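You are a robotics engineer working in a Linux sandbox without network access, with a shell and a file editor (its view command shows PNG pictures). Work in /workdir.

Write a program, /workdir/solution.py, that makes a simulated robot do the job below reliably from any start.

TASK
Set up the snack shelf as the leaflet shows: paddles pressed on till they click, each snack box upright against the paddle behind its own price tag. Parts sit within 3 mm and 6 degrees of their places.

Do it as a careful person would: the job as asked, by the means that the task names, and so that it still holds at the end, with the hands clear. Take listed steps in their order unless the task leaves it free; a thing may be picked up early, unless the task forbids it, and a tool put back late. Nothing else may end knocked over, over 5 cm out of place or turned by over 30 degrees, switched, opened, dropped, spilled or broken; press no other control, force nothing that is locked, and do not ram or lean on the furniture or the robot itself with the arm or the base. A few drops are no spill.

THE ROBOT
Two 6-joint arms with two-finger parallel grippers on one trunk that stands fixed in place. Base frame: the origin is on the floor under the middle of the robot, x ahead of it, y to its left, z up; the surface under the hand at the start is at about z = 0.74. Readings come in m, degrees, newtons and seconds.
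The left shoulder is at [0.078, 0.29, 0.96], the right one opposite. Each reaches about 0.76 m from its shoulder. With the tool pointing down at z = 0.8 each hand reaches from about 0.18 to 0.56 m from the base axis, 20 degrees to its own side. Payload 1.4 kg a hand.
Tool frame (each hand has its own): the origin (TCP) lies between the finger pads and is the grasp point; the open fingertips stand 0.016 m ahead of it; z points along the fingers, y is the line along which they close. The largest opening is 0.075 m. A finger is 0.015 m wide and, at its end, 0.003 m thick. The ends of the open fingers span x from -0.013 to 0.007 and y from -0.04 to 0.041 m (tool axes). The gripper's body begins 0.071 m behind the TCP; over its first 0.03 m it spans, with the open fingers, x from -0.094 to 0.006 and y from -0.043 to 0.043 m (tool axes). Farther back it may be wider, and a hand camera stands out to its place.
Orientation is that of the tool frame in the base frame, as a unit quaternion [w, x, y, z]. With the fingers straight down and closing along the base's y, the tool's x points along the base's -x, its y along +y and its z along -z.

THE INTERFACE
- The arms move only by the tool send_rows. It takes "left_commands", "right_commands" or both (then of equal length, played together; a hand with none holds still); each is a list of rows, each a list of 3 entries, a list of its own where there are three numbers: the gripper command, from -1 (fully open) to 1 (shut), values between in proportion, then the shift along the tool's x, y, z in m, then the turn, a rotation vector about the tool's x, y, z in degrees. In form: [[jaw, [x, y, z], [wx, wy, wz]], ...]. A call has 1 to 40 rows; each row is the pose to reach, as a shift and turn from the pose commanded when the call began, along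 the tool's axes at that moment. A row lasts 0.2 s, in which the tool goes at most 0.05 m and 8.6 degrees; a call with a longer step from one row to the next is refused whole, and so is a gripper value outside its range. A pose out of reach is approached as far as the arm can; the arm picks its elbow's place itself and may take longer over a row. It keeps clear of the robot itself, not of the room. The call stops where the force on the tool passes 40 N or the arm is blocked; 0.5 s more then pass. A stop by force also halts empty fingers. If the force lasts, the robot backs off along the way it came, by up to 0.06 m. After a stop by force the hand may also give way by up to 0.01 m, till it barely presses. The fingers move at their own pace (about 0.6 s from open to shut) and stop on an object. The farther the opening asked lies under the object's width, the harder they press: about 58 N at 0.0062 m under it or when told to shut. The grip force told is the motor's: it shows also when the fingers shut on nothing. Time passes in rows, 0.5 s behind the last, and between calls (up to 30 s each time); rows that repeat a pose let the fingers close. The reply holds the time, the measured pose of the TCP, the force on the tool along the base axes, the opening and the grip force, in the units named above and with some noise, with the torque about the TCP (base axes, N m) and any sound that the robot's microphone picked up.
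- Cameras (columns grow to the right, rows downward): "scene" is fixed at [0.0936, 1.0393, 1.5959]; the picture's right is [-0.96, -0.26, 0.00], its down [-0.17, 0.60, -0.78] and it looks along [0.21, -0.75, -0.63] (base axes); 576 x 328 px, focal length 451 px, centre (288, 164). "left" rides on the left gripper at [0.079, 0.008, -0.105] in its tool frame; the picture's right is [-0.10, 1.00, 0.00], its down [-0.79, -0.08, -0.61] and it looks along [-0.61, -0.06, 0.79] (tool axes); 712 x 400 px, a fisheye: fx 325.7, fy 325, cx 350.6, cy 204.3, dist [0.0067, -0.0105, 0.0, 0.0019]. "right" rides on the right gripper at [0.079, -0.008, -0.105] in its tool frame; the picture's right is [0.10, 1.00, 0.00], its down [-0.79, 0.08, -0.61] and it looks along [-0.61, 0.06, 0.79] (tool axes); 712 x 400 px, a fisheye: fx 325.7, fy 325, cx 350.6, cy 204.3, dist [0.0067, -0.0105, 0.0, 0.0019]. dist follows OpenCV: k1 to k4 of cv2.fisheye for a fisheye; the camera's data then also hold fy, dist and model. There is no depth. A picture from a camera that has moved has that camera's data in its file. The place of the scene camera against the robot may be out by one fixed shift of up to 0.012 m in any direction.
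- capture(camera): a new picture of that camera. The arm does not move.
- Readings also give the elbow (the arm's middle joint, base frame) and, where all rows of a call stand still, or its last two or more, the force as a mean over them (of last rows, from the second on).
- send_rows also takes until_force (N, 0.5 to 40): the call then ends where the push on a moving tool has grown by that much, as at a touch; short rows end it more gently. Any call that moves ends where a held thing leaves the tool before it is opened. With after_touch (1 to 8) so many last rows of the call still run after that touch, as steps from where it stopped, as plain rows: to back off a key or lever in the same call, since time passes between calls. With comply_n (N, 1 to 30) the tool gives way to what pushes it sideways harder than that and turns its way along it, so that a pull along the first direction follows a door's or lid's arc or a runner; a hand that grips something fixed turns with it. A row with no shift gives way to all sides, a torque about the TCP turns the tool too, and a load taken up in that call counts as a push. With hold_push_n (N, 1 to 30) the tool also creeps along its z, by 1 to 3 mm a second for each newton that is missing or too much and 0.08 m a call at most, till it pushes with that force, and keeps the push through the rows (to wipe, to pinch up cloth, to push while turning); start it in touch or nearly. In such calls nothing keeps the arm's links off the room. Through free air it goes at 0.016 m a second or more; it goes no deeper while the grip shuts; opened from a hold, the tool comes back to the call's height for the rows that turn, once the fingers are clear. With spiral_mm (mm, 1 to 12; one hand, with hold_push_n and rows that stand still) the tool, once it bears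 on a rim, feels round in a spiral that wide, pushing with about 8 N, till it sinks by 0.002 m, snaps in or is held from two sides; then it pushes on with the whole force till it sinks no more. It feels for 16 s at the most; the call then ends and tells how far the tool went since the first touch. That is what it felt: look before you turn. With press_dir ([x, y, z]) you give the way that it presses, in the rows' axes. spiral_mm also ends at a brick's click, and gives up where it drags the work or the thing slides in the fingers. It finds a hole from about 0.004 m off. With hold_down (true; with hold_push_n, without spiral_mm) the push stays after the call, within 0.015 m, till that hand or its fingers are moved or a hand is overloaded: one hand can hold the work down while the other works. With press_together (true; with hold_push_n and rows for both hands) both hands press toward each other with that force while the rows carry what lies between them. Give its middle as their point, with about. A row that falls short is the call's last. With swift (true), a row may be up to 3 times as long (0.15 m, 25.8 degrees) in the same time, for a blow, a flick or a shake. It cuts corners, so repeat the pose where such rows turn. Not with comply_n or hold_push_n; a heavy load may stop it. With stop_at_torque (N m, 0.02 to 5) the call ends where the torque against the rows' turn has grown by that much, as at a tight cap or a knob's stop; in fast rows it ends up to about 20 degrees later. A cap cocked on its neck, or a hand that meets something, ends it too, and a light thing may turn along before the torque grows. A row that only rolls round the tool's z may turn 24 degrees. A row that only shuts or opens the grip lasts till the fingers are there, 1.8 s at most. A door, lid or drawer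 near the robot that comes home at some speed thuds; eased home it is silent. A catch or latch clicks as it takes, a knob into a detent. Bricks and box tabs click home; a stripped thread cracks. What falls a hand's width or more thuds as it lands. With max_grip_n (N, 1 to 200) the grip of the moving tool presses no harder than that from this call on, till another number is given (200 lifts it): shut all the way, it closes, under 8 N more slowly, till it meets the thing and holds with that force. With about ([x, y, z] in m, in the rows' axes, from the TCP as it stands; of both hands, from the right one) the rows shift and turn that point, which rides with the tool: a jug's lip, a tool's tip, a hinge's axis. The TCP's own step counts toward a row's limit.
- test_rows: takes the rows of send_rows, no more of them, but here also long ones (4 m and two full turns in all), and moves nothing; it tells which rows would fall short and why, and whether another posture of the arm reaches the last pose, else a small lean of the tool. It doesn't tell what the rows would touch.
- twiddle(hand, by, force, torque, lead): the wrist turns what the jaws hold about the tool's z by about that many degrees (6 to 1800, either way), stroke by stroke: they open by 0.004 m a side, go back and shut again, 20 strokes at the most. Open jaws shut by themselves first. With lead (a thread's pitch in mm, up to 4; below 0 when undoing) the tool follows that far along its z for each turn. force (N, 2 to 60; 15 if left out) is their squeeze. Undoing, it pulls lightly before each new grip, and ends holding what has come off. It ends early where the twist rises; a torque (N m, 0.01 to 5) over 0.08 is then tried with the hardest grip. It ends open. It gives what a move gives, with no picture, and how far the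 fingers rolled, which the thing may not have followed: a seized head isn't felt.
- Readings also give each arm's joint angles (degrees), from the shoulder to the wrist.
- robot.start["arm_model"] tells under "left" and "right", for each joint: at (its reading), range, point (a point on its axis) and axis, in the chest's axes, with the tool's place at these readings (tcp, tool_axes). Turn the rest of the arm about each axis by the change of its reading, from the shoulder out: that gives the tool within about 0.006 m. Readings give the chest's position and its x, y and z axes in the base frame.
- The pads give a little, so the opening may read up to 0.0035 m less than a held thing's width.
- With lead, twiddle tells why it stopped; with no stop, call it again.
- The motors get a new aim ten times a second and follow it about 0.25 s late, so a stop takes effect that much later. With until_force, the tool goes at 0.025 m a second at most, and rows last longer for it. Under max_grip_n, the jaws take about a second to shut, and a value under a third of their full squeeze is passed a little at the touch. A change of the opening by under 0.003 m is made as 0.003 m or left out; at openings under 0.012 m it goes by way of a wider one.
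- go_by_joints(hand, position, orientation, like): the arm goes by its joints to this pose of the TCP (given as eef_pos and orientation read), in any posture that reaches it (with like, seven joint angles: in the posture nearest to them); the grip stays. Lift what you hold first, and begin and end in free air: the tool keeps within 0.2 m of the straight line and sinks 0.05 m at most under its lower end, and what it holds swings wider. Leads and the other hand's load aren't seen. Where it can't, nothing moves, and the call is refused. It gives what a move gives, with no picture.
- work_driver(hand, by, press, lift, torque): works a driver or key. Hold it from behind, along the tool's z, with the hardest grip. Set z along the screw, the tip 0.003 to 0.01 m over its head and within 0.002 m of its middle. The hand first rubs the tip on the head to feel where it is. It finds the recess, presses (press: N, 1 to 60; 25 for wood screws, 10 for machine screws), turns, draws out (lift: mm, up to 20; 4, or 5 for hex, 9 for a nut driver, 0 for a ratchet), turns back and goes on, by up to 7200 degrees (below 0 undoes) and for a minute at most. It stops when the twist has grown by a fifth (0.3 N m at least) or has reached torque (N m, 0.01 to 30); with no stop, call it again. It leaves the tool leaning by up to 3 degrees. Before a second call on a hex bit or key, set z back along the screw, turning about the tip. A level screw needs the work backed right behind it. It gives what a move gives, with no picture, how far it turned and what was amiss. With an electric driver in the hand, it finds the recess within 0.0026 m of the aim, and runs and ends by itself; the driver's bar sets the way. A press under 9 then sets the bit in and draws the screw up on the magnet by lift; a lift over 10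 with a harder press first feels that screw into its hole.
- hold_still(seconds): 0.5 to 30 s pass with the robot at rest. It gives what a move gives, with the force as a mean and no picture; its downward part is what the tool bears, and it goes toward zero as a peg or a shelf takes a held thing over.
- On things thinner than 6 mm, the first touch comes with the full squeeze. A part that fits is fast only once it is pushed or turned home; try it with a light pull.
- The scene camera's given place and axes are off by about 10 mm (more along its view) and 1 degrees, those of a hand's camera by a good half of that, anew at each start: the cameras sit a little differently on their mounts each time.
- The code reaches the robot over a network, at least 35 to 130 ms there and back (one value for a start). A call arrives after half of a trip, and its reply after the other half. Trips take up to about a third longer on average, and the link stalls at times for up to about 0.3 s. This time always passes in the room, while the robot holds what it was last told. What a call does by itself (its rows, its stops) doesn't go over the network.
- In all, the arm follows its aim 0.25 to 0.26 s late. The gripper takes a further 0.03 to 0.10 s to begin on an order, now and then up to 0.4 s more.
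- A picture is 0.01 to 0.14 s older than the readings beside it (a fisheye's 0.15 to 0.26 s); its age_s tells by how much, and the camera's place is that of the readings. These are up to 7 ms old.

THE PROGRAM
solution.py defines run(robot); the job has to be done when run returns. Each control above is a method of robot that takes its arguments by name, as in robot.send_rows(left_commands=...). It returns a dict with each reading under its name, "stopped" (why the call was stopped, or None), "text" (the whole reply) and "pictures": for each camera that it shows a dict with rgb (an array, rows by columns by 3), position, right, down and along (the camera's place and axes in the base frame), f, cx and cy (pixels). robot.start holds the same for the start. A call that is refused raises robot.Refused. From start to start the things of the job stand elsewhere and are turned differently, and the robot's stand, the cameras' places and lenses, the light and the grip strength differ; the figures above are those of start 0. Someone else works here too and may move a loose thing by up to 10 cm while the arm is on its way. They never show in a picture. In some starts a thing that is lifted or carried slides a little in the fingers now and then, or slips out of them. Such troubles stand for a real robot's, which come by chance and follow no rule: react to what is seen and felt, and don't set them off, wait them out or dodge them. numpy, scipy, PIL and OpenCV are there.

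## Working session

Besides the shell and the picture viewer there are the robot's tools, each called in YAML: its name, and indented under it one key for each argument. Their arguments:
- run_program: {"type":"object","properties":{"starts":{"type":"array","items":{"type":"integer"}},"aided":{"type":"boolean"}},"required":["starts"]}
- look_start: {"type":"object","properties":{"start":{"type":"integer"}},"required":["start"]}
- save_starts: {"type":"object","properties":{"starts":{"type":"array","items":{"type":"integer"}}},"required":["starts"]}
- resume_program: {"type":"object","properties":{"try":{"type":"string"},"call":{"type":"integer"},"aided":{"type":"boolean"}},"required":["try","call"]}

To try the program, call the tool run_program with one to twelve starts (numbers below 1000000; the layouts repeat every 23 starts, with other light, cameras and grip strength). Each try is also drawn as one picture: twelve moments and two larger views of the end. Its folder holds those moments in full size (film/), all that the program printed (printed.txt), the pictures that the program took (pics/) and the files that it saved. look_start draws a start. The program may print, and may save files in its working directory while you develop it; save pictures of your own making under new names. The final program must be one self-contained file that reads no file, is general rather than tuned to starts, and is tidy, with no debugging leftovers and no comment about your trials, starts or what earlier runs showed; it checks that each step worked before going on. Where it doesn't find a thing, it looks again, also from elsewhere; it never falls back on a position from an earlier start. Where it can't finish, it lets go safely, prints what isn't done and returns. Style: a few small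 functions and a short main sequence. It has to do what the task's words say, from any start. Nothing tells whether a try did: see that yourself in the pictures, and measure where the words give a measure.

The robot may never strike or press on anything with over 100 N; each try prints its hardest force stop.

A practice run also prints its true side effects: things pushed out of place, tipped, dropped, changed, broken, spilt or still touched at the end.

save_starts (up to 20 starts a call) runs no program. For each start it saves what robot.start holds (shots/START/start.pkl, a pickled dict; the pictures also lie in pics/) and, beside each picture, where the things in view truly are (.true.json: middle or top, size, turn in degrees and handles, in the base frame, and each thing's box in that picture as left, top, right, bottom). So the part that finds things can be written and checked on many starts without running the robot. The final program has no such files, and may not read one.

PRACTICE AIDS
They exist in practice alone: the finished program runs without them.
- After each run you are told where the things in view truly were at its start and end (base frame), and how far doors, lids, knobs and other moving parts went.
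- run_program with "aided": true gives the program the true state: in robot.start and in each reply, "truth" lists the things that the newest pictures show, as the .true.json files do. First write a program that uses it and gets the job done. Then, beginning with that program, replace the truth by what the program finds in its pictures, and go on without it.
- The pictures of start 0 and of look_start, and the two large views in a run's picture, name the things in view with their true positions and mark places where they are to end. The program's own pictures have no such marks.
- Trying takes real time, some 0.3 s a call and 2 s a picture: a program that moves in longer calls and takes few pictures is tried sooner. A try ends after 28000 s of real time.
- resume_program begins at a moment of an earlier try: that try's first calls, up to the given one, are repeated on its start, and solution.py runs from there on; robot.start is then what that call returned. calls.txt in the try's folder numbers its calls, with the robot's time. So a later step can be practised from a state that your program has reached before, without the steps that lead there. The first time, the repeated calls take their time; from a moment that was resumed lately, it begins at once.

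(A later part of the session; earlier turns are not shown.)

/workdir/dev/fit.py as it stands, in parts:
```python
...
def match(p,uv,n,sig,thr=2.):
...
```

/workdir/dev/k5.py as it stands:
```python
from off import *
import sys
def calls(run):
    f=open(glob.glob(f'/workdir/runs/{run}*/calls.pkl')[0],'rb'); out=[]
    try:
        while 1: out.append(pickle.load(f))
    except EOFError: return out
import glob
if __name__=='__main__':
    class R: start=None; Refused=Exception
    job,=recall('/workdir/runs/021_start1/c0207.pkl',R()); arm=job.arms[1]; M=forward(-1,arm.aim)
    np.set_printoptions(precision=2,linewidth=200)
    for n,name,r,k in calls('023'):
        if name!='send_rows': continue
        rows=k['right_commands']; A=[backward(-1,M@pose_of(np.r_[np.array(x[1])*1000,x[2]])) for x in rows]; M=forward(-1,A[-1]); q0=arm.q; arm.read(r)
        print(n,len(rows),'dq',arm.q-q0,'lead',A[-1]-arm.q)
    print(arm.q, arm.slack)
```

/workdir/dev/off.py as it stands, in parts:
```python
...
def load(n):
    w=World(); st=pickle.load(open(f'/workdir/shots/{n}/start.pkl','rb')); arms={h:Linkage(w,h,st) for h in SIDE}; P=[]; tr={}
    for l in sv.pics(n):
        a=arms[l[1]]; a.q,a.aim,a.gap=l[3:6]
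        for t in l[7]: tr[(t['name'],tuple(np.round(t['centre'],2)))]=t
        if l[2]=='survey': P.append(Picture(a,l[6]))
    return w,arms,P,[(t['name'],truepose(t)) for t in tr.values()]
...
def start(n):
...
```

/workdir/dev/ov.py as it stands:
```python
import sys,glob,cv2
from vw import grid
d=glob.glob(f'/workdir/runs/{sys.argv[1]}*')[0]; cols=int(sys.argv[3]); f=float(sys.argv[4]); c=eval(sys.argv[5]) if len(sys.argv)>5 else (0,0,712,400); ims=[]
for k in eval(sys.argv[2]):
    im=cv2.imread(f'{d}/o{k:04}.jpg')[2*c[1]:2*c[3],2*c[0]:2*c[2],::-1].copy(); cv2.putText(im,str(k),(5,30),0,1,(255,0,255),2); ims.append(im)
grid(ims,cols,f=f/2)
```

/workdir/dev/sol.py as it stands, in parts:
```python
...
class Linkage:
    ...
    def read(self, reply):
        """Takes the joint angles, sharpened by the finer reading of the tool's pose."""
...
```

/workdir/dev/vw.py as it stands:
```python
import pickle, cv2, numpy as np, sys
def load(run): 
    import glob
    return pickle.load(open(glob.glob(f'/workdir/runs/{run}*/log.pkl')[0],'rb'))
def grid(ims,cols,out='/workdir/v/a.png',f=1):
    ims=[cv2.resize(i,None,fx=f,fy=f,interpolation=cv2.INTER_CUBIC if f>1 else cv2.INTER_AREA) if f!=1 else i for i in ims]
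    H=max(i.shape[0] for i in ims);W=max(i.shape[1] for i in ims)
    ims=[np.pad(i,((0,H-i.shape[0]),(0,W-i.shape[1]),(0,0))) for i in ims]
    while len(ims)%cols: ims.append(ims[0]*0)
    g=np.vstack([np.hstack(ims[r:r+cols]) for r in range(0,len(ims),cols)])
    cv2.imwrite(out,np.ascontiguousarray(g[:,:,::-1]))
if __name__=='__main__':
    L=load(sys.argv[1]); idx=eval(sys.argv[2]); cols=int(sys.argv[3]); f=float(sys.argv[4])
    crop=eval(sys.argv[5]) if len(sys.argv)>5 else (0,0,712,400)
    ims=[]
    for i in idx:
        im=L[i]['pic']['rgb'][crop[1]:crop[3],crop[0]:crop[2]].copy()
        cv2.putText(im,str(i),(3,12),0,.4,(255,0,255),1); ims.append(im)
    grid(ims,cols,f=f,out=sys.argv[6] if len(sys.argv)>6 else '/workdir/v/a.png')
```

```bash
cd /workdir; cat > /tmp/t.py <<'E'
from k5 import *
C=calls('029_start11')
for n,name,r,k in C:
    if 651<=n<=668 and name!='capture': print(n,name,len(k.get('right_commands',[])),np.array(r['right_joint angles']),np.array(r['right_torque'])*10,r['right_eef_pos'],r['time_s'])
import pickle
s=pickle.load(open('/workdir/runs/029_start11/start.pkl','rb')); print([j['range'] for j in s['arm_model']['right']['joints']] if 'joints' in s['arm_model']['right'] else s['arm_model']['right'])
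for run in ('029_start1/','029_start3','029_start7','029_start11'):
    Q=np.array([r[h+'_joint angles'] for n,name,r,k in calls(run.strip('/')) for h in SIDE if h+'_joint angles' in r]); print(run,Q.min(0),Q.max(0))
E
dev/py /tmp/t.py; dev/py ov.py 029_start11 "[653,656,663,669]" 2 .8; cat start0/pics/000_scene.true.json 2>/dev/null | python3 -c "
import json,sys
d=json.load(sys.stdin); print(d.keys()); print({k for t in d['things'] for k in t})"; ls start0/pics
```

```text
651 send_rows 9 [ 19.8  64.    0.   40.4  72.4  87.2 -63.6] [0.7 0.5 0.7] [0.5446, -0.1585, 0.8303] 1136.4
652 send_rows 9 [ 20.4  62.9   0.   43.3  70.   89.  -63. ] [-1.4  1.8  0.5] [0.5441, -0.1583, 0.8277] 1138.8
654 send_rows 6 [ 20.7  62.5   0.   36.3  75.2  89.3 -62.8] [ 1.4 -3.2  1.2] [0.5508, -0.1541, 0.8624] 1141.5
655 send_rows 17 [ 19.6  67.3   0.   29.9  72.6  86.7 -63.9] [ 1.8 -6.7 -0.6] [0.5767, -0.1474, 0.8486] 1145.5
657 send_rows 10 [ 20.1  68.4   0.   29.5  72.8  87.  -63.1] [ 3.5 -6.8  0.8] [0.5737, -0.1451, 0.8405] 1149.1
658 send_rows 10 [ 19.5  66.7   0.   30.8  70.   86.2 -63.9] [-0.4  0.2 -0.4] [0.5847, -0.1446, 0.8505] 1151.6
659 go_by_joints 0 [ 19.5  68.    0.   31.   70.8  86.2 -63.9] [-0.4  0.9  0.1] [0.5782, -0.1464, 0.8373] 1152.5
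660 send_rows 9 [ 19.4  67.1   0.   29.6  70.7  86.2 -64.4] [-0.2 -0.2 -0.6] [0.5862, -0.1445, 0.8531] 1154.6
661 go_by_joints 0 [ 19.5  68.9   0.   29.8  70.5  86.2 -64.4] [-0.4  0.8 -0.1] [0.5828, -0.1455, 0.8358] 1155.4
662 send_rows 9 [ 20.   68.5   0.   30.3  71.1  87.5 -62.9] [ 2.4 -5.9  0.7] [0.5779, -0.1453, 0.8368] 1157.8
664 send_rows 10 [ 19.8  68.3   0.   30.9  72.   87.1 -62.9] [ 1.9 -3.8  1.3] [0.5731, -0.1477, 0.836] 1161.3
665 send_rows 8 [ 19.8  70.    0.   29.4  71.7  87.8 -63.1] [ 1.2 -2.8  0.4] [0.5767, -0.1488, 0.8273] 1163.8
666 send_rows 10 [ 20.1  68.2   0.   31.2  72.3  87.9 -63. ] [ 1.9 -2.8  0.6] [0.5706, -0.1481, 0.835] 1166.4
667 send_rows 14 [ 20.1  70.6   0.   30.2  71.5  88.4 -63.2] [-0.3  0.9  0. ] [0.5731, -0.1495, 0.8189] 1170.2
668 go_by_joints 0 [ 20.   69.3   0.   30.4  70.2  88.5 -63.2] [ 0.3 -0.7  0. ] [0.5805, -0.1474, 0.83] 1171.0
{'at': [-36.07, 5.92, 0.0, 103.01, 72.19, 90.73, -35.42], 'range': [[-148.0, 173.0], [-88.0, 118.0], [0.0, 0.0], [2.0, 175.0], [-88.0, 88.0], [2.0, 178.0], [-118.0, 118.0]], 'point': [[0.06, -0.3, -0.0409], [0.0762, -0.3118, 0.0], [0.0762, -0.3118, 0.0], [0.0982, -0.3278, 0.2626], [0.3012, -0.4757, 0.2399], [0.332, -0.4981, 0.1651], [0.2992, -0.4748, 0.1306]], 'axis': [[0.0, 0.0, 1.0], [0.5888, 0.8083, 0.0], [0.0, 0.0, 0.0], [0.5888, 0.8083, 0.0], [0.5888, 0.8083, 0.0], [-0.8081, 0.5887, 0.0196], [-0.0233, 0.0013, -0.9997]], 'slides': [False, False, False, False, False, False, False], 'tcp': [0.2522, -0.4742, 0.0007], 'tool_axes': [[-0.9997, 0.0112, 0.0233], [0.0112, 0.9999, 0.001], [-0.0233, 0.0013, -0.9997]]}
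029_start1/ [ -43.2  -15.4    0.    28.6  -86.1   52.2 -106.7] [ 58.3  74.6   0.  156.8  79.4 139.9  83.6]
029_start3 [ -37.3  -15.3    0.    29.1  -64.1   37.6 -100.2] [ 58.8  70.5   0.  145.4  80.6 149.6  50.6]
029_start7 [-37.7  -5.5   0.   28.  -48.   52.5 -91. ] [ 57.7  71.9   0.  153.6  81.7 142.7  99.7]
029_start11 [-40.   -9.2   0.   27.2 -40.5  30.4 -97.5] [ 58.4  75.    0.  158.5  83.8 125.5 105. ]
000_left.json
000_left.png
000_right.json
000_right.png
000_scene.json
000_scene.pngTraceback (most recent call last):
  File "<string>", line 3, in <module>
    d=json.load(sys.stdin); print(d.keys()); print({k for t in d['things'] for k in t})
    return loads(fp.read(),
        cls=cls, object_hook=object_hook,
        parse_float=parse_float, parse_int=parse_int,
        parse_constant=parse_constant, object_pairs_hook=object_pairs_hook, **kw)
    return _default_decoder.decode(s)
           ~~~~~~~~~~~~~~~~~~~~~~~^^^
    obj, end = self.raw_decode(s, idx=_w(s, 0).end())
               ~~~~~~~~~~~~~~~^^^^^^^^^^^^^^^^^^^^^^^
    raise JSONDecodeError("Expecting value", s, err.value) from None
json.decoder.JSONDecodeError: Expecting value: line 1 column 1 (char 0)
```

View /workdir/v/a.png

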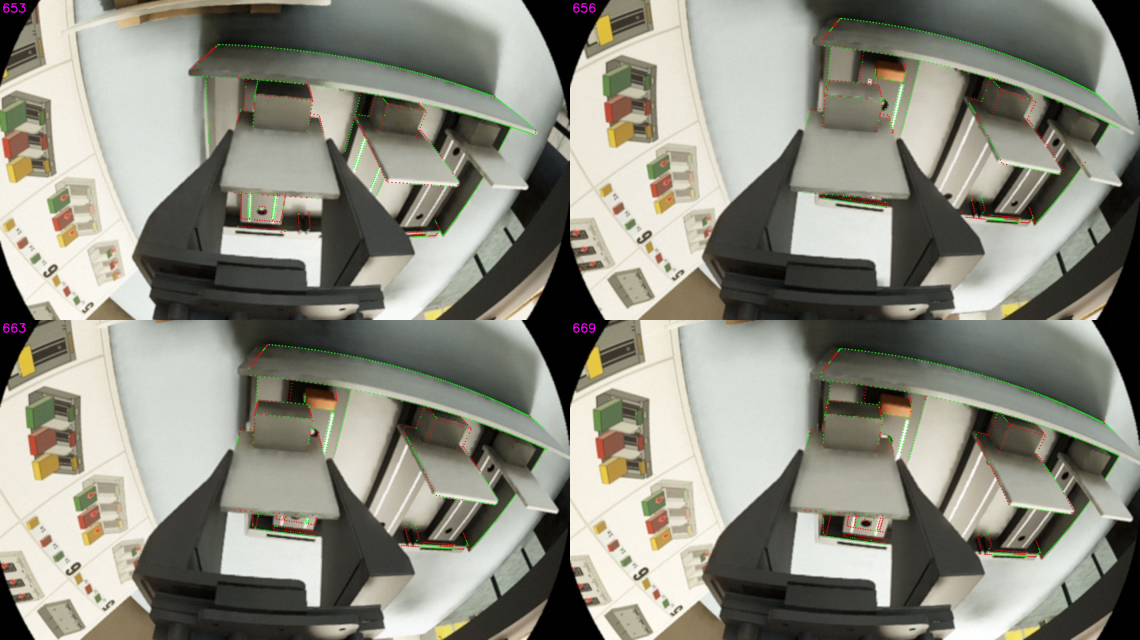

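```bash
cd /workdir; cat > /tmp/t.py <<'E'
from k5 import *
import re
for d in sorted(glob.glob('/workdir/runs/02[6-9]_*')):
    try: C={n:(name,r,k) for n,name,r,k in calls(d.split('/')[-1]+'')} if 0 else None
    except: continue
    f=open(d+'/calls.pkl','rb'); C={}
    try:
        while 1:
            n,name,r,k=pickle.load(f); C[n]=(name,r,k)
    except EOFError: pass
    L=open(d+'/log.txt').read().split('\n')
    for i,l in enumerate(L):
        m=re.match(r'\[(\d+)\] +moved \[(.*?)\]',l)
        if not m: continue
        n=int(m[1]); miss=np.array(m[2].split(),float); name,r,k=C[n]; h='left' if 'left_commands' in k or k.get('hand')=='left' else 'right'
        q=np.delete(r[h+'_joint angles'],2)
        if 'start11' in d and 655<n<683 or 'start1/' in d+'/' and '029' in d and n>500: continue
        if 'sunk' not in L[i+1] and abs(miss).max()>24 or q[2]<33 and q[3]>66: print(d[-11:],n,h[0],q,miss,L[i+1][6:22].strip())
E
dev/py /tmp/t.py | cut -c1-170 | head -70
```

```text
/027_start1 455 r [ 56.6  51.5  78.1  15.4 122.5  49.4] [ 5.5  1.6 -0.5 25.  -5.7  2.4] fit track 0.
028_start13 94 l [40.9 53.4 28.5 82.1 95.2 21.2] [ -0.4   3.8 -15.4   5.6  -2.6   0.3] moved [-2.   5
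028_start13 115 r [38.9 53.8 28.6 82.1 94.1 25.8] [  0.1   1.2 -14.2   5.8   0.1  -0.6] moved [ 0.
/028_start2 129 r [38.4 59.9 53.8 66.7 92.2 37.7] [ -7.8 -14.5 -18.3  35.6  -6.4  -6.1] RESULT B -1 -1 0
/028_start2 167 r [38.1 65.7 45.2 72.5 91.8 37.5] [ -3.5  -6.3 -11.2  28.3   4.9  -1. ] RESULT C -1 1 -1
/028_start2 177 r [35.2 57.6 58.7 62.5 85.  34.4] [ -4.1 -25.7  -1.5  12.8  -7.7  -1.1] RESULT B 1 1 -1.
/028_start2 199 r [38.1 60.8 52.4 67.5 91.6 37.2] [ -8.4 -10.7 -24.2  38.5 -10.2  -7.2] RESULT B -1 -1 1
/028_start2 209 r [38.3 62.  52.8 66.7 91.8 37.4] [ -6.7  -1.7 -15.2  26.2  -7.3  -5.2] RESULT E -1 -1 1
/028_start2 238 r [37.7 67.3 40.8 76.5 91.5 37.2] [ -1.7 -20.3  -4.1  25.1  16.7   1.7] RESULT B -1 1 0
/028_start5 57 r [ 45.1  50.4  69.5  56.3  91.4 -56.5] [  1.3 -20.4 -22.3  27.4  13.5   4.6] ESULT A 1 1 0 0
/028_start5 102 r [ 46.   69.5  31.4  84.2  94.5 -56. ] [  1.5   9.3 -19.5  28.1   2.    4.6] moved [-0.5
/028_start5 116 r [ 49.4  68.   32.6  82.5 103.4 -51.8] [ -0.4   5.  -13.8  10.    1.    1.5] moved [-0.6 -
/028_start5 119 r [ 50.4  73.6  28.7  82.4 106.4 -49.9] [  0.9   6.5 -13.1   8.9  -0.3   3. ] above [-16.4 -16
/028_start5 120 r [ 50.4  72.3  31.2  81.2 106.4 -50.2] [ 0.4 -6.5 12.1 -4.  -0.1 -0.5] above [-16.  -15
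/028_start5 121 r [ 50.4  73.1  30.2  81.9 106.6 -50.2] [ 0.5  1.6  1.8  3.2  2.1 -0.5] above [-15.5 -14
/028_start5 123 r [ 50.7  71.4  29.7  82.1 104.5 -49.4] [ -3.6   2.  -12.1   6.   -1.1   0.2] moved [ 0.3
/029_start1 121 l [-11.4  70.1  29.7  66.6  83.7 -25.1] [-0.4 -4.4 -2.5 -1.9 -0.4  1.6] fit red box
/029_start1 454 r [ 56.5  69.9  33.2  55.3 122.   49.1] [ -2.6  -4.6  33.4 -19.2  -1.8  -0.8] moved [  1.
029_start11 338 r [ 39.8  75.   28.9  52.  102.7  37.4] [ -0.8  33.  -12.8   8.8   0.5   0.2] fit shelf 0.
029_start11 655 r [ 19.6  67.3  29.9  72.6  86.7 -63.9] [  1.8  19.8  -8.5 -72.2  -4.3  -1.5] fit divider
029_start11 683 r [ 20.1  67.6  29.   72.   88.8 -63.5] [  0.5  14.5 -11.5 -20.8  -1.1   0.4] CHECKPOINT
029_start11 770 r [ 32.5  63.2  33.2  74.8  99.2 -50.2] [ -1.6  -2.4  33.4 -70.5  -2.7  -0.7] above [-34.  -29
029_start11 771 r [ 32.5  64.7  30.3  74.   99.2 -50.1] [ -0.5  15.    2.9 -78.3  -0.7  -3.2] above [-44.5 -39
029_start11 772 r [ 32.5  64.7  29.6  74.   99.  -50. ] [ -1.3  14.8  -4.7 -78.2  -2.4  -2.1] above [-47.2 -41
029_start11 773 r [ 31.4  66.2  29.9  74.3  99.2 -51.2] [ -1.8   1.1  -1.7 -75.6  -2.   -4.3] fit track 0.
029_start11 775 r [ 32.7  67.   30.5  74.7 100.4 -51.5] [ 11.2  -1.3   5.2 -71.1   6.9  -8.3] above [-26.6 -31
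029_start11 776 r [ 32.3  66.9  30.4  74.   99.9 -50.8] [  5.8  -3.3   3.5 -78.3   1.3  -0.3] above [-31.3 -32
029_start11 777 r [ 32.6  67.7  29.3  73.9 100.  -51. ] [ 10.9   5.7  -8.5 -79.6   2.6  -2.7] above [-32.3 -38
029_start11 778 r [ 32.4  67.7  29.9  72.9 101.4 -51.6] [ 13.7 -12.3  -2.  -89.6  17.8  -4.7] sunk [-39.9 -37.
029_start11 780 r [ 32.5  64.5  29.5  74.4 101.7 -51.8] [ -4.3   9.9  -5.8 -18.9   1.   -1.1] moved [ -2.3
029_start11 781 r [ 33.3  65.   31.5  75.1  99.5 -49.6] [ -2.3   8.   15.4 -67.2  -0.6   0.6] fit track 0.
029_start11 783 r [ 33.4  65.8  30.9  74.8 101.7 -48.2] [ -1.6   8.4   8.9 -70.2  -1.3  -1.3] above [-32.9 -30
029_start11 784 r [ 33.5  66.9  30.4  75.1 101.7 -48.3] [ -0.6  21.2   3.8 -67.   -1.   -2.2] above [-30.1 -29
029_start11 785 r [ 33.4  65.2  31.5  74.2 101.4 -48.5] [ -2.4   1.6  15.3 -76.1  -4.3  -4.8] above [-34.4 -31
029_start11 786 r [ 33.2  67.9  29.4  73.5 101.7 -49.1] [ 10.2  -0.4  -7.  -83.4  -3.5   0.9] fit track 0.
029_start11 788 r [ 32.6  67.   30.6  74.5 100.5 -49.8] [  2.   -1.6   6.1 -73.1  -6.8   2.9] above [-30.1 -32
029_start11 789 r [ 32.6  67.   30.7  73.3 101.4 -49.9] [  2.7  -2.4   6.9 -85.2   3.7   1.9] above [-37.5 -33
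029_start11 790 r [ 32.8  67.9  29.1  73.9 101.5 -50.3] [  5.4   8.  -10.2 -79.5   4.7  -2.8] above [-38.4 -37
029_start11 791 r [ 33.1  66.8  31.1  73.5 102.3 -52.1] [ 16.3 -21.6  11.4 -83.1  15.3 -18.7] sunk [-36.  -38.
029_start11 793 r [ 33.2  63.3  27.2  73.3 102.7 -52.5] [ -4.8   4.1 -28.6 -46.9   1.9  -1.6] moved [ -0.8
029_start11 794 r [ 33.9  64.1  32.2  74.5 100.5 -48.8] [ -0.8   2.2  23.  -73.4  -1.1   2.7] fit track 0.
029_start11 796 r [ 33.5  64.8  30.5  74.9 101.  -49.1] [ -1.    8.9   5.1 -69.   -2.3  -1.7] above [-34.3 -32
029_start11 797 r [ 33.6  65.7  29.5  74.1 101.  -49. ] [  0.9  18.8  -5.8 -77.3  -2.7  -0.4] above [-38.3 -38
029_start11 798 r [ 33.4  64.6  29.7  74.5 101.  -49.1] [ -1.2   6.6  -3.7 -73.4  -2.4  -1.7] above [-40.  -36
029_start11 799 r [ 32.5  67.   30.7  73.4 101.  -50.1] [  3.   -0.5   7.  -84.4  -4.2   0.6] fit track 0.
/029_start3 157 l [29.7 69.3 38.6 59.4 95.  24.2] [ -3.8   6.5 -11.1  28.2 -10.1  -7.6] fit track 0.
/029_start3 202 r [27.4 70.4 32.4 72.7 94.  35.2] [ -0.2  11.6 -16.7   9.8  -0.6   1.9] fit track 0.
/029_start3 595 r [ 27.5  53.4  29.1  77.6 100.1  26.1] [-0.5  4.6 -8.8  7.3  0.6 -0.1] moved [-0.1
/029_start3 652 l [29.  53.3 29.2 70.3 87.5 -5.6] [ 1.   0.7 -7.9 -9.1  2.7  0.5] moved [ 3.6
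/029_start3 669 r [27.9 53.2 30.6 72.7 88.1 -1.5] [-1.5 -6.3  7.2 -4.1 -0.7  3. ] moved [ 2.9 -
/029_start3 701 r [40.6 53.  33.  80.6 98.4 34.5] [ -2.  -16.   29.8 -10.4  -1.4   1.7] moved [ 5.2
/029_start7 157 r [ 7.7 63.9 31.8 69.5 86.6 -7.1] [  0.2   4.8 -14.8   5.9  -5.    1.8] fit yellow t
/029_start7 195 l [12.6 64.6 29.6 81.7 91.2  8.3] [-1.   6.1 -3.5  1.5 -0.7  0. ] fit shelf 0.
/029_start7 198 r [-12.1  69.7  32.4  79.4  90.   27.3] [ 2.  -4.3  3.5  7.7  0.7  0.9] fit paddle 0
/029_start7 361 l [22.5 66.2 30.4 76.6 92.7 18.5] [ 0.8  6.3  4.5 -8.5  3.2  2.9] moved [  1.9
/029_start7 362 l [22.5 66.8 28.  78.7 92.3 18.5] [  1.9  12.4 -20.2   2.7   3.3   3.9] fit paddle 0
/029_start7 364 l [22.5 67.7 30.4 75.5 92.4 18.2] [ 1.3 -4.2  3.6 -3.2  2.7 -0.5] fit paddle 0
/029_start7 368 l [22.6 66.9 28.9 77.  92.6 18.4] [  0.4  13.7 -11.1  -3.3   1.9   1.3] CHECKPOINT
/029_start7 399 l [ 41.4  16.7 127.8  36.7  81.8 -75.8] [  0.4 -15.6  -7.8  30.3  -6.7   6.9] fit shelf 0.
/029_start7 406 l [ 41.7  17.2 127.6  36.4  83.  -75.6] [  0.5 -13.1  -8.1  28.4  -5.    3.8] fit shelf 0.
/029_start7 413 l [ 42.   17.6 127.1  36.9  83.4 -75.6] [ -0.6 -10.8 -10.9  30.6  -5.6   0.9] fit shelf 0.
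/029_start7 420 l [ 42.1  17.1 127.9  36.4  84.  -75.7] [  0.3 -13.4  -6.9  27.   -5.7  -0.6] fit shelf 0.
/029_start7 434 l [ 41.2  18.4 126.2  34.5  85.8 -46.4] [ -3.2 -10.2  -9.1  25.4  -3.4   0.8] fit shelf 0.
/029_start7 441 l [ 41.5  18.4 126.2  34.4  86.2 -46.3] [ -0.9 -10.7  -6.7  24.2   1.    0.2] fit shelf 0.
/029_start7 448 l [ 40.9  18.4 126.3  34.6  85.9 -47. ] [-3.4 -9.3 -8.5 25.  -2.8 -2.6] fit shelf 0.
/029_start7 511 l [ 32.5  11.9 134.9  31.1  82.4 -55.5] [-2.2 -8.7 -7.1 25.7  4.   0.7] fit shelf 0.
/029_start7 518 l [ 32.8  11.9 134.9  31.4  82.4 -55.6] [ -2.3 -10.   -7.3  28.    4.4  -1.4] fit shelf 0.
/029_start7 525 l [ 33.1  12.  134.8  31.3  82.6 -55. ] [ -0.9 -11.1  -5.8  26.3   3.7   3.4] fit shelf 0.
/029_start7 532 l [ 33.3  12.5 134.1  31.4  82.8 -55.2] [-1.8 -9.4 -9.  25.3  2.5 -1.5] fit shelf 0.
/029_start7 539 l [ 39.6  16.5 128.7  32.1  83.3 -48.7] [ -3.8 -11.   -7.5  25.4   0.6  -2.4] fit shelf 0.
```

```bash
cd /workdir; cat > /tmp/t.py <<'E'
from k5 import *
for d in sorted(glob.glob('/workdir/runs/02[89]_*')):
    f=open(d+'/calls.pkl','rb'); C=[]
    try:
        while 1: C.append(pickle.load(f))
    except EOFError: pass
    for h,l in zip(SIDE,[l for l in open(d+'/log.txt') if 'ERR' in l][-2:]):
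        Q=np.array([r[h+'_joint angles'] for n,name,r,k in C if h+'_joint angles' in r]); print(d[-11:],h[0],Q[:,4].max(),l[l.index('ERR'):].strip()[:70])
E
dev/py /tmp/t.py
```

```text
028_start13 l 82.1 ERR [-0.7  0.6  1.   0.8 -0.6  3.2] [ 0.  -0.3  0.8  0.9] [-0.4  0.   
028_start13 r 82.1 ERR [ 1.  -0.9  1.4 -3.1  0.7 -1.7] [ 0.  -0.   0.7  0.8] [-0.3 -0.1 -
/028_start2 l 80.2 ERR [-0.5  0.3  1.5  1.8 -0.8  0.9] [ 0.  -0.3  0.6  0.9] [-0.4 -0.1 -
/028_start2 r 81.6 ERR [ 0.4  0.2  1.4  0.2 -0.2  0.5] [-0.  -0.3  0.8  0.5] [-0.4 -0.  -
/028_start5 l 83.8 ERR [-1.1 -0.3  1.5  1.8 -0.9 -0. ] [ 0.1 -0.3  0.8  0.9] [-0.4 -0.   
/028_start5 r 84.2 ERR [ 1.1 -0.1  0.8 -1.3 -0.4  4.4] [ 0.  -0.3  0.7  0.8] [-0.4 -0.   
/029_start1 l 79.0 ERR [-0.7 -0.4  0.6 -1.3 -0.4  0. ] [ 0.  -0.   0.4  0.3] [-0.5 -0.1 -
/029_start1 r 79.4 ERR [ 0.1  0.1 -0.3 -2.1 -1.7  0.4] [ 0.  -0.   0.4  0.6] [-0.4 -0.  -
029_start11 l 83.8 ERR [ 1.8 -0.4  1.3  2.   2.5 -1. ] [ 0.  -0.2  0.5  0.7] [-0.5 -0.1 -
029_start11 r 80.7 ERR [-1.  -1.4  1.   5.1  1.3 -0.4] [ 0.1 -0.1  0.2  0.4] [-0.4 -0.1 -
/029_start3 l 79.6 ERR [-0.2 -0.7  0.7  1.4  0.6  0.8] [ 0.1 -0.2  0.4  0.1] [-0.4 -0.1 -
/029_start3 r 80.6 ERR [ 0.4 -0.9  1.3 -1.4 -0.5 -3.4] [ 0.1 -0.2  0.6  0.5] [-0.4 -0.1 -
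/029_start7 l 81.7 ERR [ 0.3 -0.9  1.3 -2.2 -0.  -1. ] [ 0.1 -0.3  0.5  0.9] [-0.4  0.2  
/029_start7 r 79.4 ERR [-0.2  0.1  0.7 -0.4  0.2 -2.3] [ 0.  -0.3  0.7  0.5] [-0.4 -0.1  
```

```bash
cd /workdir
f() { ./lg $1 $2 $3 "CHECKP|moved|hover|STOCK|ERR|n0 " | awk '/fit/{sub(/^\[[0-9]*\] fit /,""); if ($0 ~ /divider/) printf " (%s)", $0; next}{printf "\n%s",$0}' | cut -c1-150; }; f 029_start1 346 425; cat dev/rp.py dev/g1.py dev/x8.py
```

```text
 (divider 0.99 n66 s1.7) (divider 0.90 n60 s0.6)
[346] PLAN divider 3.1 right False to [519.6 107.8 12.3] (divider 0.97 n61 s0.9)
[349] above [-0.1 0.2 1.4 0.2 -0.2 0. ] (divider 0.93 n61 s0.4)
[352] above [ 1.8 3.6 -5.5 0.6 -0. 0.3]
[353] above [-2.8 0.4 -5.4 0.3 0.4 -0.3]
[354] above [-1.7 1.2 -3.5 0.3 0.1 -0.1]
[355] sunk [ 1.4 0.8 29.3 -0.1 0.1 -0.1] [1.8 2.5]
[356] sunk [ 1.4 1.4 22.4 -0.1 0.5 0.5] [ 5.3 11.6] (divider 0.96 n56 s0.4)
[357] seen [-0.2 0.6 22. 0.1 0.6 0.4] [ 0.9 22.1] (divider 0.93 n61 s0.2) (divider 0.90 n61 s0.1)
[363] sunk [-0.3 1.3 29.6 -0. 0.2 0.2] [1.1 2.7]
[364] sunk [ 0.6 1.1 22. -0.1 0.6 0.4] [ 4.5 11.2] (divider 0.96 n57 s0.3)
[365] seen [-0.9 0.6 22.2 -0. 0.6 0.3] [ 1.5 22.3] (divider 0.97 n61 s0.1) (divider 0.90 n61 s0.2)
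[371] sunk [-0.8 0.6 36.5 -0.5 0.1 -0.4] [ 1.1 10.3] (divider 0.90 n61 s0.2)
[372] seen [-1.1 0.4 36.8 -0.6 0.1 -0.4] [ 1.7 37.7] (divider 0.89 n61 s0.1) (divider 0.89 n61 s0.1)
[378] sunk [ 0.6 1.2 31.5 -0.1 0.1 0.2] [2.6 4.6]
[379] sunk [ 1. 1.3 21.9 0.2 0.6 0.5] [ 6.3 11.2] (divider 0.96 n56 s0.3)
[380] seen [-0.6 0.7 22. 0.2 0.7 0.3] [ 1.1 22.3]
[381] PLAN divider 10.7 right False to [519.8 107.7 11.8] (divider 0.93 n61 s0.3) (divider 0.87 n61 s0.1)
[386] above [-1. -1.3 2.8 -0.2 -0.2 -0.1]
[387] above [-1. -0. 2.6 -0. 0.1 -0.2]
[388] sunk [-0.1 0.5 30. -0.1 0.3 -0.1] [0.6 3.2]
[389] sunk [ 1.2 0.9 13.8 0.1 0.3 0.2] [4.7 2.9]
[390] sunk [1.4 1. 0.5 0.2 0.4 0.3] [6.2 4.9] (divider 1.00 n39 s0.6)
[391] seen [ 0.1 0.3 -0. 0.3 0.3 0.5] [0.8 0.5] (divider 0.98 n61 s0.9)
[395] released [ 0.4 -0. 0.1 -0. 0.1 0. ]
[395] PLAN divider 2.2 right 3 to [521.6 17.7 11.7] (divider 0.99 n77 s1.5) (divider 0.98 n79 s0.4)
[401] grip [ 1.3 -0.8 0.1 -0.3 0. 0.2] 2.1 51.1 (divider 0.95 n67 s0.2)
[403] PLAN divider 1.7 right False to [521.2 18. 11.8] (divider 0.82 n68 s0.6)
[406] above [ 1.4 1.3 1.4 -0.1 -0.2 0. ] (divider 0.97 n68 s0.3)
[409] above [-0.8 -0.1 1.9 -0.1 -0.1 0.1]
[410] sunk [-1.1 -1.2 30.1 -0.3 0. 0.2] [1.9 3.5]
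[411] sunk [-0.7 -0.7 21.9 -0.1 0.2 0.3] [ 3. 11.1] (divider 1.00 n68 s0.2)
[412] seen [-1.4 -1. 21.5 -0. 0.2 0.4] [ 2.2 21.5] (divider 0.93 n68 s0.3) (divider 0.97 n68 s0.2)
[418] sunk [-0.5 1.2 28.9 -0.1 0.2 0.2] [1. 2.1]
[419] sunk [ 0.2 -0.3 12.3 0.2 0.5 0.3] [3. 1.6]
[420] sunk [ 0.6 -0.1 1.8 0.2 0.5 0.3] [4.7 6.1] (divider 1.00 n68 s1.4)
[421] seen [-0.3 -0.6 1.4 0.2 0.6 0.2] [0.8 1.7] (divider 1.00 n81 s0.4)
[425] released [-0.1 -0. 0. -0. 0. 0.1]
[425] STEP DONE 0 87.36
[425] PLAN yellow tag 7.2 right 50 to [425.9 151.1 13. ]
"""replay the survey of a run offline: rp.py RUN [RUN...]"""
from off import *
import sys,glob,json,os,re
from k5 import calls
class Replay:
    Refused=Exception
    def __init__(s,run):
        s.d=d=glob.glob(f'/workdir/runs/{run}')[0]; s.calls=calls(run+'/.'[:0]) if 0 else []
        f=open(d+'/calls.pkl','rb')
        try:
            while 1: s.calls.append(pickle.load(f))
        except EOFError: pass
        s.n=int(d.split('start')[1]); s.start=pickle.load(open(d+'/start.pkl' if os.path.exists(d+'/start.pkl') else f'/workdir/shots/{s.n}/start.pkl','rb'))
        s.pics=sorted((p for p in glob.glob(d+'/pics/*.png') if '/000_' not in p),key=lambda p:int(os.path.basename(p).split('_')[0])); s.i=s.k=0
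    def capture(s,camera):
        while s.calls[s.i][1]!='capture': s.i+=1
        s.i+=1; p=s.pics[s.k]; s.k+=1; assert camera in os.path.basename(p)
        return {'pictures':{camera:{**s.start['pictures'][camera],'rgb':cv2.imread(p)[:,:,::-1].copy()}}}
    def send_rows(s,**k):
        if s.calls[s.i][1]=='capture': return {**s.calls[s.i-1][2],'text':''}
        s.i+=1
        if 'hand' not in k:
            while s.calls[s.i][1]=='send_rows' and list(k)[0] in s.calls[s.i][3]: s.i+=1
        return {**s.calls[s.i-1][2],'text':''}
    go_by_joints=send_rows
def layout(n):
    import p1
    return [({'block':'tag block','tag':c+' tag','box':c+' box'}.get(k,k),M) for k,c,M in p1.layout(n%23)]
def survey(run,full=True):
    if run.isdigit():
        r=type('R',(),dict(n=int(run),start=pickle.load(open(f'/workdir/shots/{run}/start.pkl','rb')))); job=Job(r); L=sv.pics(r.n)
        def look_from(a,views):
            P=[]
            for l in L:
                if l[1]==a.name and l[2]=='survey': a.q,a.aim,a.gap=l[3:6]; P.append(Picture(a,l[6]))
            return P
        job.look_from=look_from
        for a in job.arms: a.resume=lambda q: None
    else: r=Replay(run); job=Job(r)
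    keep={}
    job.look_again=lambda *a: None; ts=job.take_stock
    def take_stock(p): keep['p']=p; return ts(p) if full else True
    job.take_stock=take_stock; job.survey(); return r,job,keep['p']
if __name__=='__main__':
    for run in sys.argv[1:]:
        t0=time.process_time(); r,job,P=survey(run); tr=layout(r.n); out=[]
        G=np.eye(4) if not job.shelf.known else job.shelf.pose()@inv([M for k,M in tr if k=='shelf'][0])
        for k,ts in job.stock.items():
            for t in ts:
                if not t.known: out.append('MISS:'+k.name); continue
                c=[G@M@T for kk,M in tr if kk==k.name for T in k.turns]
                e=step_of(inv(np.array(c))@t.pose()) if c else np.zeros((1,6)); e=e[norm(e,axis=1).argmin()]
                out.append(f'{k.name[:2]}{t.note[1]*100:.0f}'+(f'!({norm(e[:3]):.0f},{norm(e[3:]):.0f})' if norm(e)>9 else ''))
        print(run,*out,f'{time.process_time()-t0:.0f}s',flush=True)
from off import *
import sys,p1
class R:
    def __init__(s,n): s.start=pickle.load(open(f'/workdir/shots/{n}/start.pkl','rb'))
for n in eval(sys.argv[1]):
    job=Job(R(n)); t0=time.time(); out=[]
    for k,c,M in p1.layout(n):
        k={'block':'tag block','tag':c+' tag','box':c+' box'}.get(k,k); t=[t for t in job.stock[KINDS[k]] if not t.known][0]; t.local=M; t.known=True
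    for goals in job.steps():
        for _ in goals:
            empty=[g for g in goals if not job.filled(g)]
            goal=max(empty,key=lambda goal: np.nan_to_num(job.plan(goal,goals)[0],posinf=0)); o=''; c=job.plan(goal,goals)[0]
            for leg in range(4):
                cc,*pl=job.plan(goal,goals)
                if cc==np.inf: break
                a,j,pl,t=pl; tl=np.degrees(np.arccos(-(pl.pose()@t.kind.grips[j])[2,2])); o+=a.name[0].upper()+f'{t.kind.widths[j]}'+(f'/{tl:.0f}' if tl>45 else ''); t.bearer=pl.bearer; t.local=pl.local@pl.turn; t.latched=True
                if job.filled(goal): break
            out.append(f'{o}:{c:.0f}')
    print(n,*out,f'{time.time()-t0:.0f}s',flush=True)
def designs(side,face):
    def c(x,y,h,tilt,lean): return move(x*side,y*face,h)@turn(1,tilt*side)@turn(0,-lean*face)@move(-25*side,-2*face)
    D={}
    for name,t,l in ('A',4,7),('B',4,3),('C',4,0),('E',7,7):
        D[name]=(c(21,-2,45,t,l),c(21,-1.5,23,t,l),[c(21,-1.5,11,t,l),c(21,11,10,t,l),c(36,8,9,t,l),c(35,5,3,min(t,3),min(l,2)),c(30,3,-6,min(t,3),min(l,2))])
    return D
def run(robot):
    job=Job(Count(robot)); Dev.limit=260; Dev.secs=900; res={}
    try:
        job.survey(); goals=job.steps()[3]
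        goal=min(goals,key=lambda g: job.plan(g,goals)[0]); job.advance(goal,goals)
        arm=[a for a in job.arms if a.held][0]; part=arm.held; place=job.plan(goal,goals)[3]; checkpoint(job)
        for k,(side,face,dx,dy) in enumerate([(1,1,0,0),(-1,-1,0,0),(1,-1,1.5,1.5),(-1,1,-1.5,1.5),(1,1,-1.5,-1.5),(-1,-1,1.5,1.5),(1,-1,0,-1.5),(-1,1,0,-1.5)]):
            for name,(high,low,legs) in designs(side,face).items():
                at=lambda s: arm.bringing(place.pose(move(dx,dy)@s))
                if room(arm.joints_for(at(low)))<2: continue
                arm.travel(at(high)); arm.settle(at(low),at(legs[0])); job.watch(arm,job.shelf)
                job.take_aim(arm,place,move(dx,dy)@low,move(dx,dy)@legs[0],1.6)
                arm.slide([at(s) for s in legs],2.5)
                e=step_of(inv(place.pose())@part.pose()); log('RESULT',name,side,face,dx,dy,e); res.setdefault(name,[]).append(int(e[2]))
                arm.lift(32-e[2],6)
    except Cut: pass
    print(res)
```

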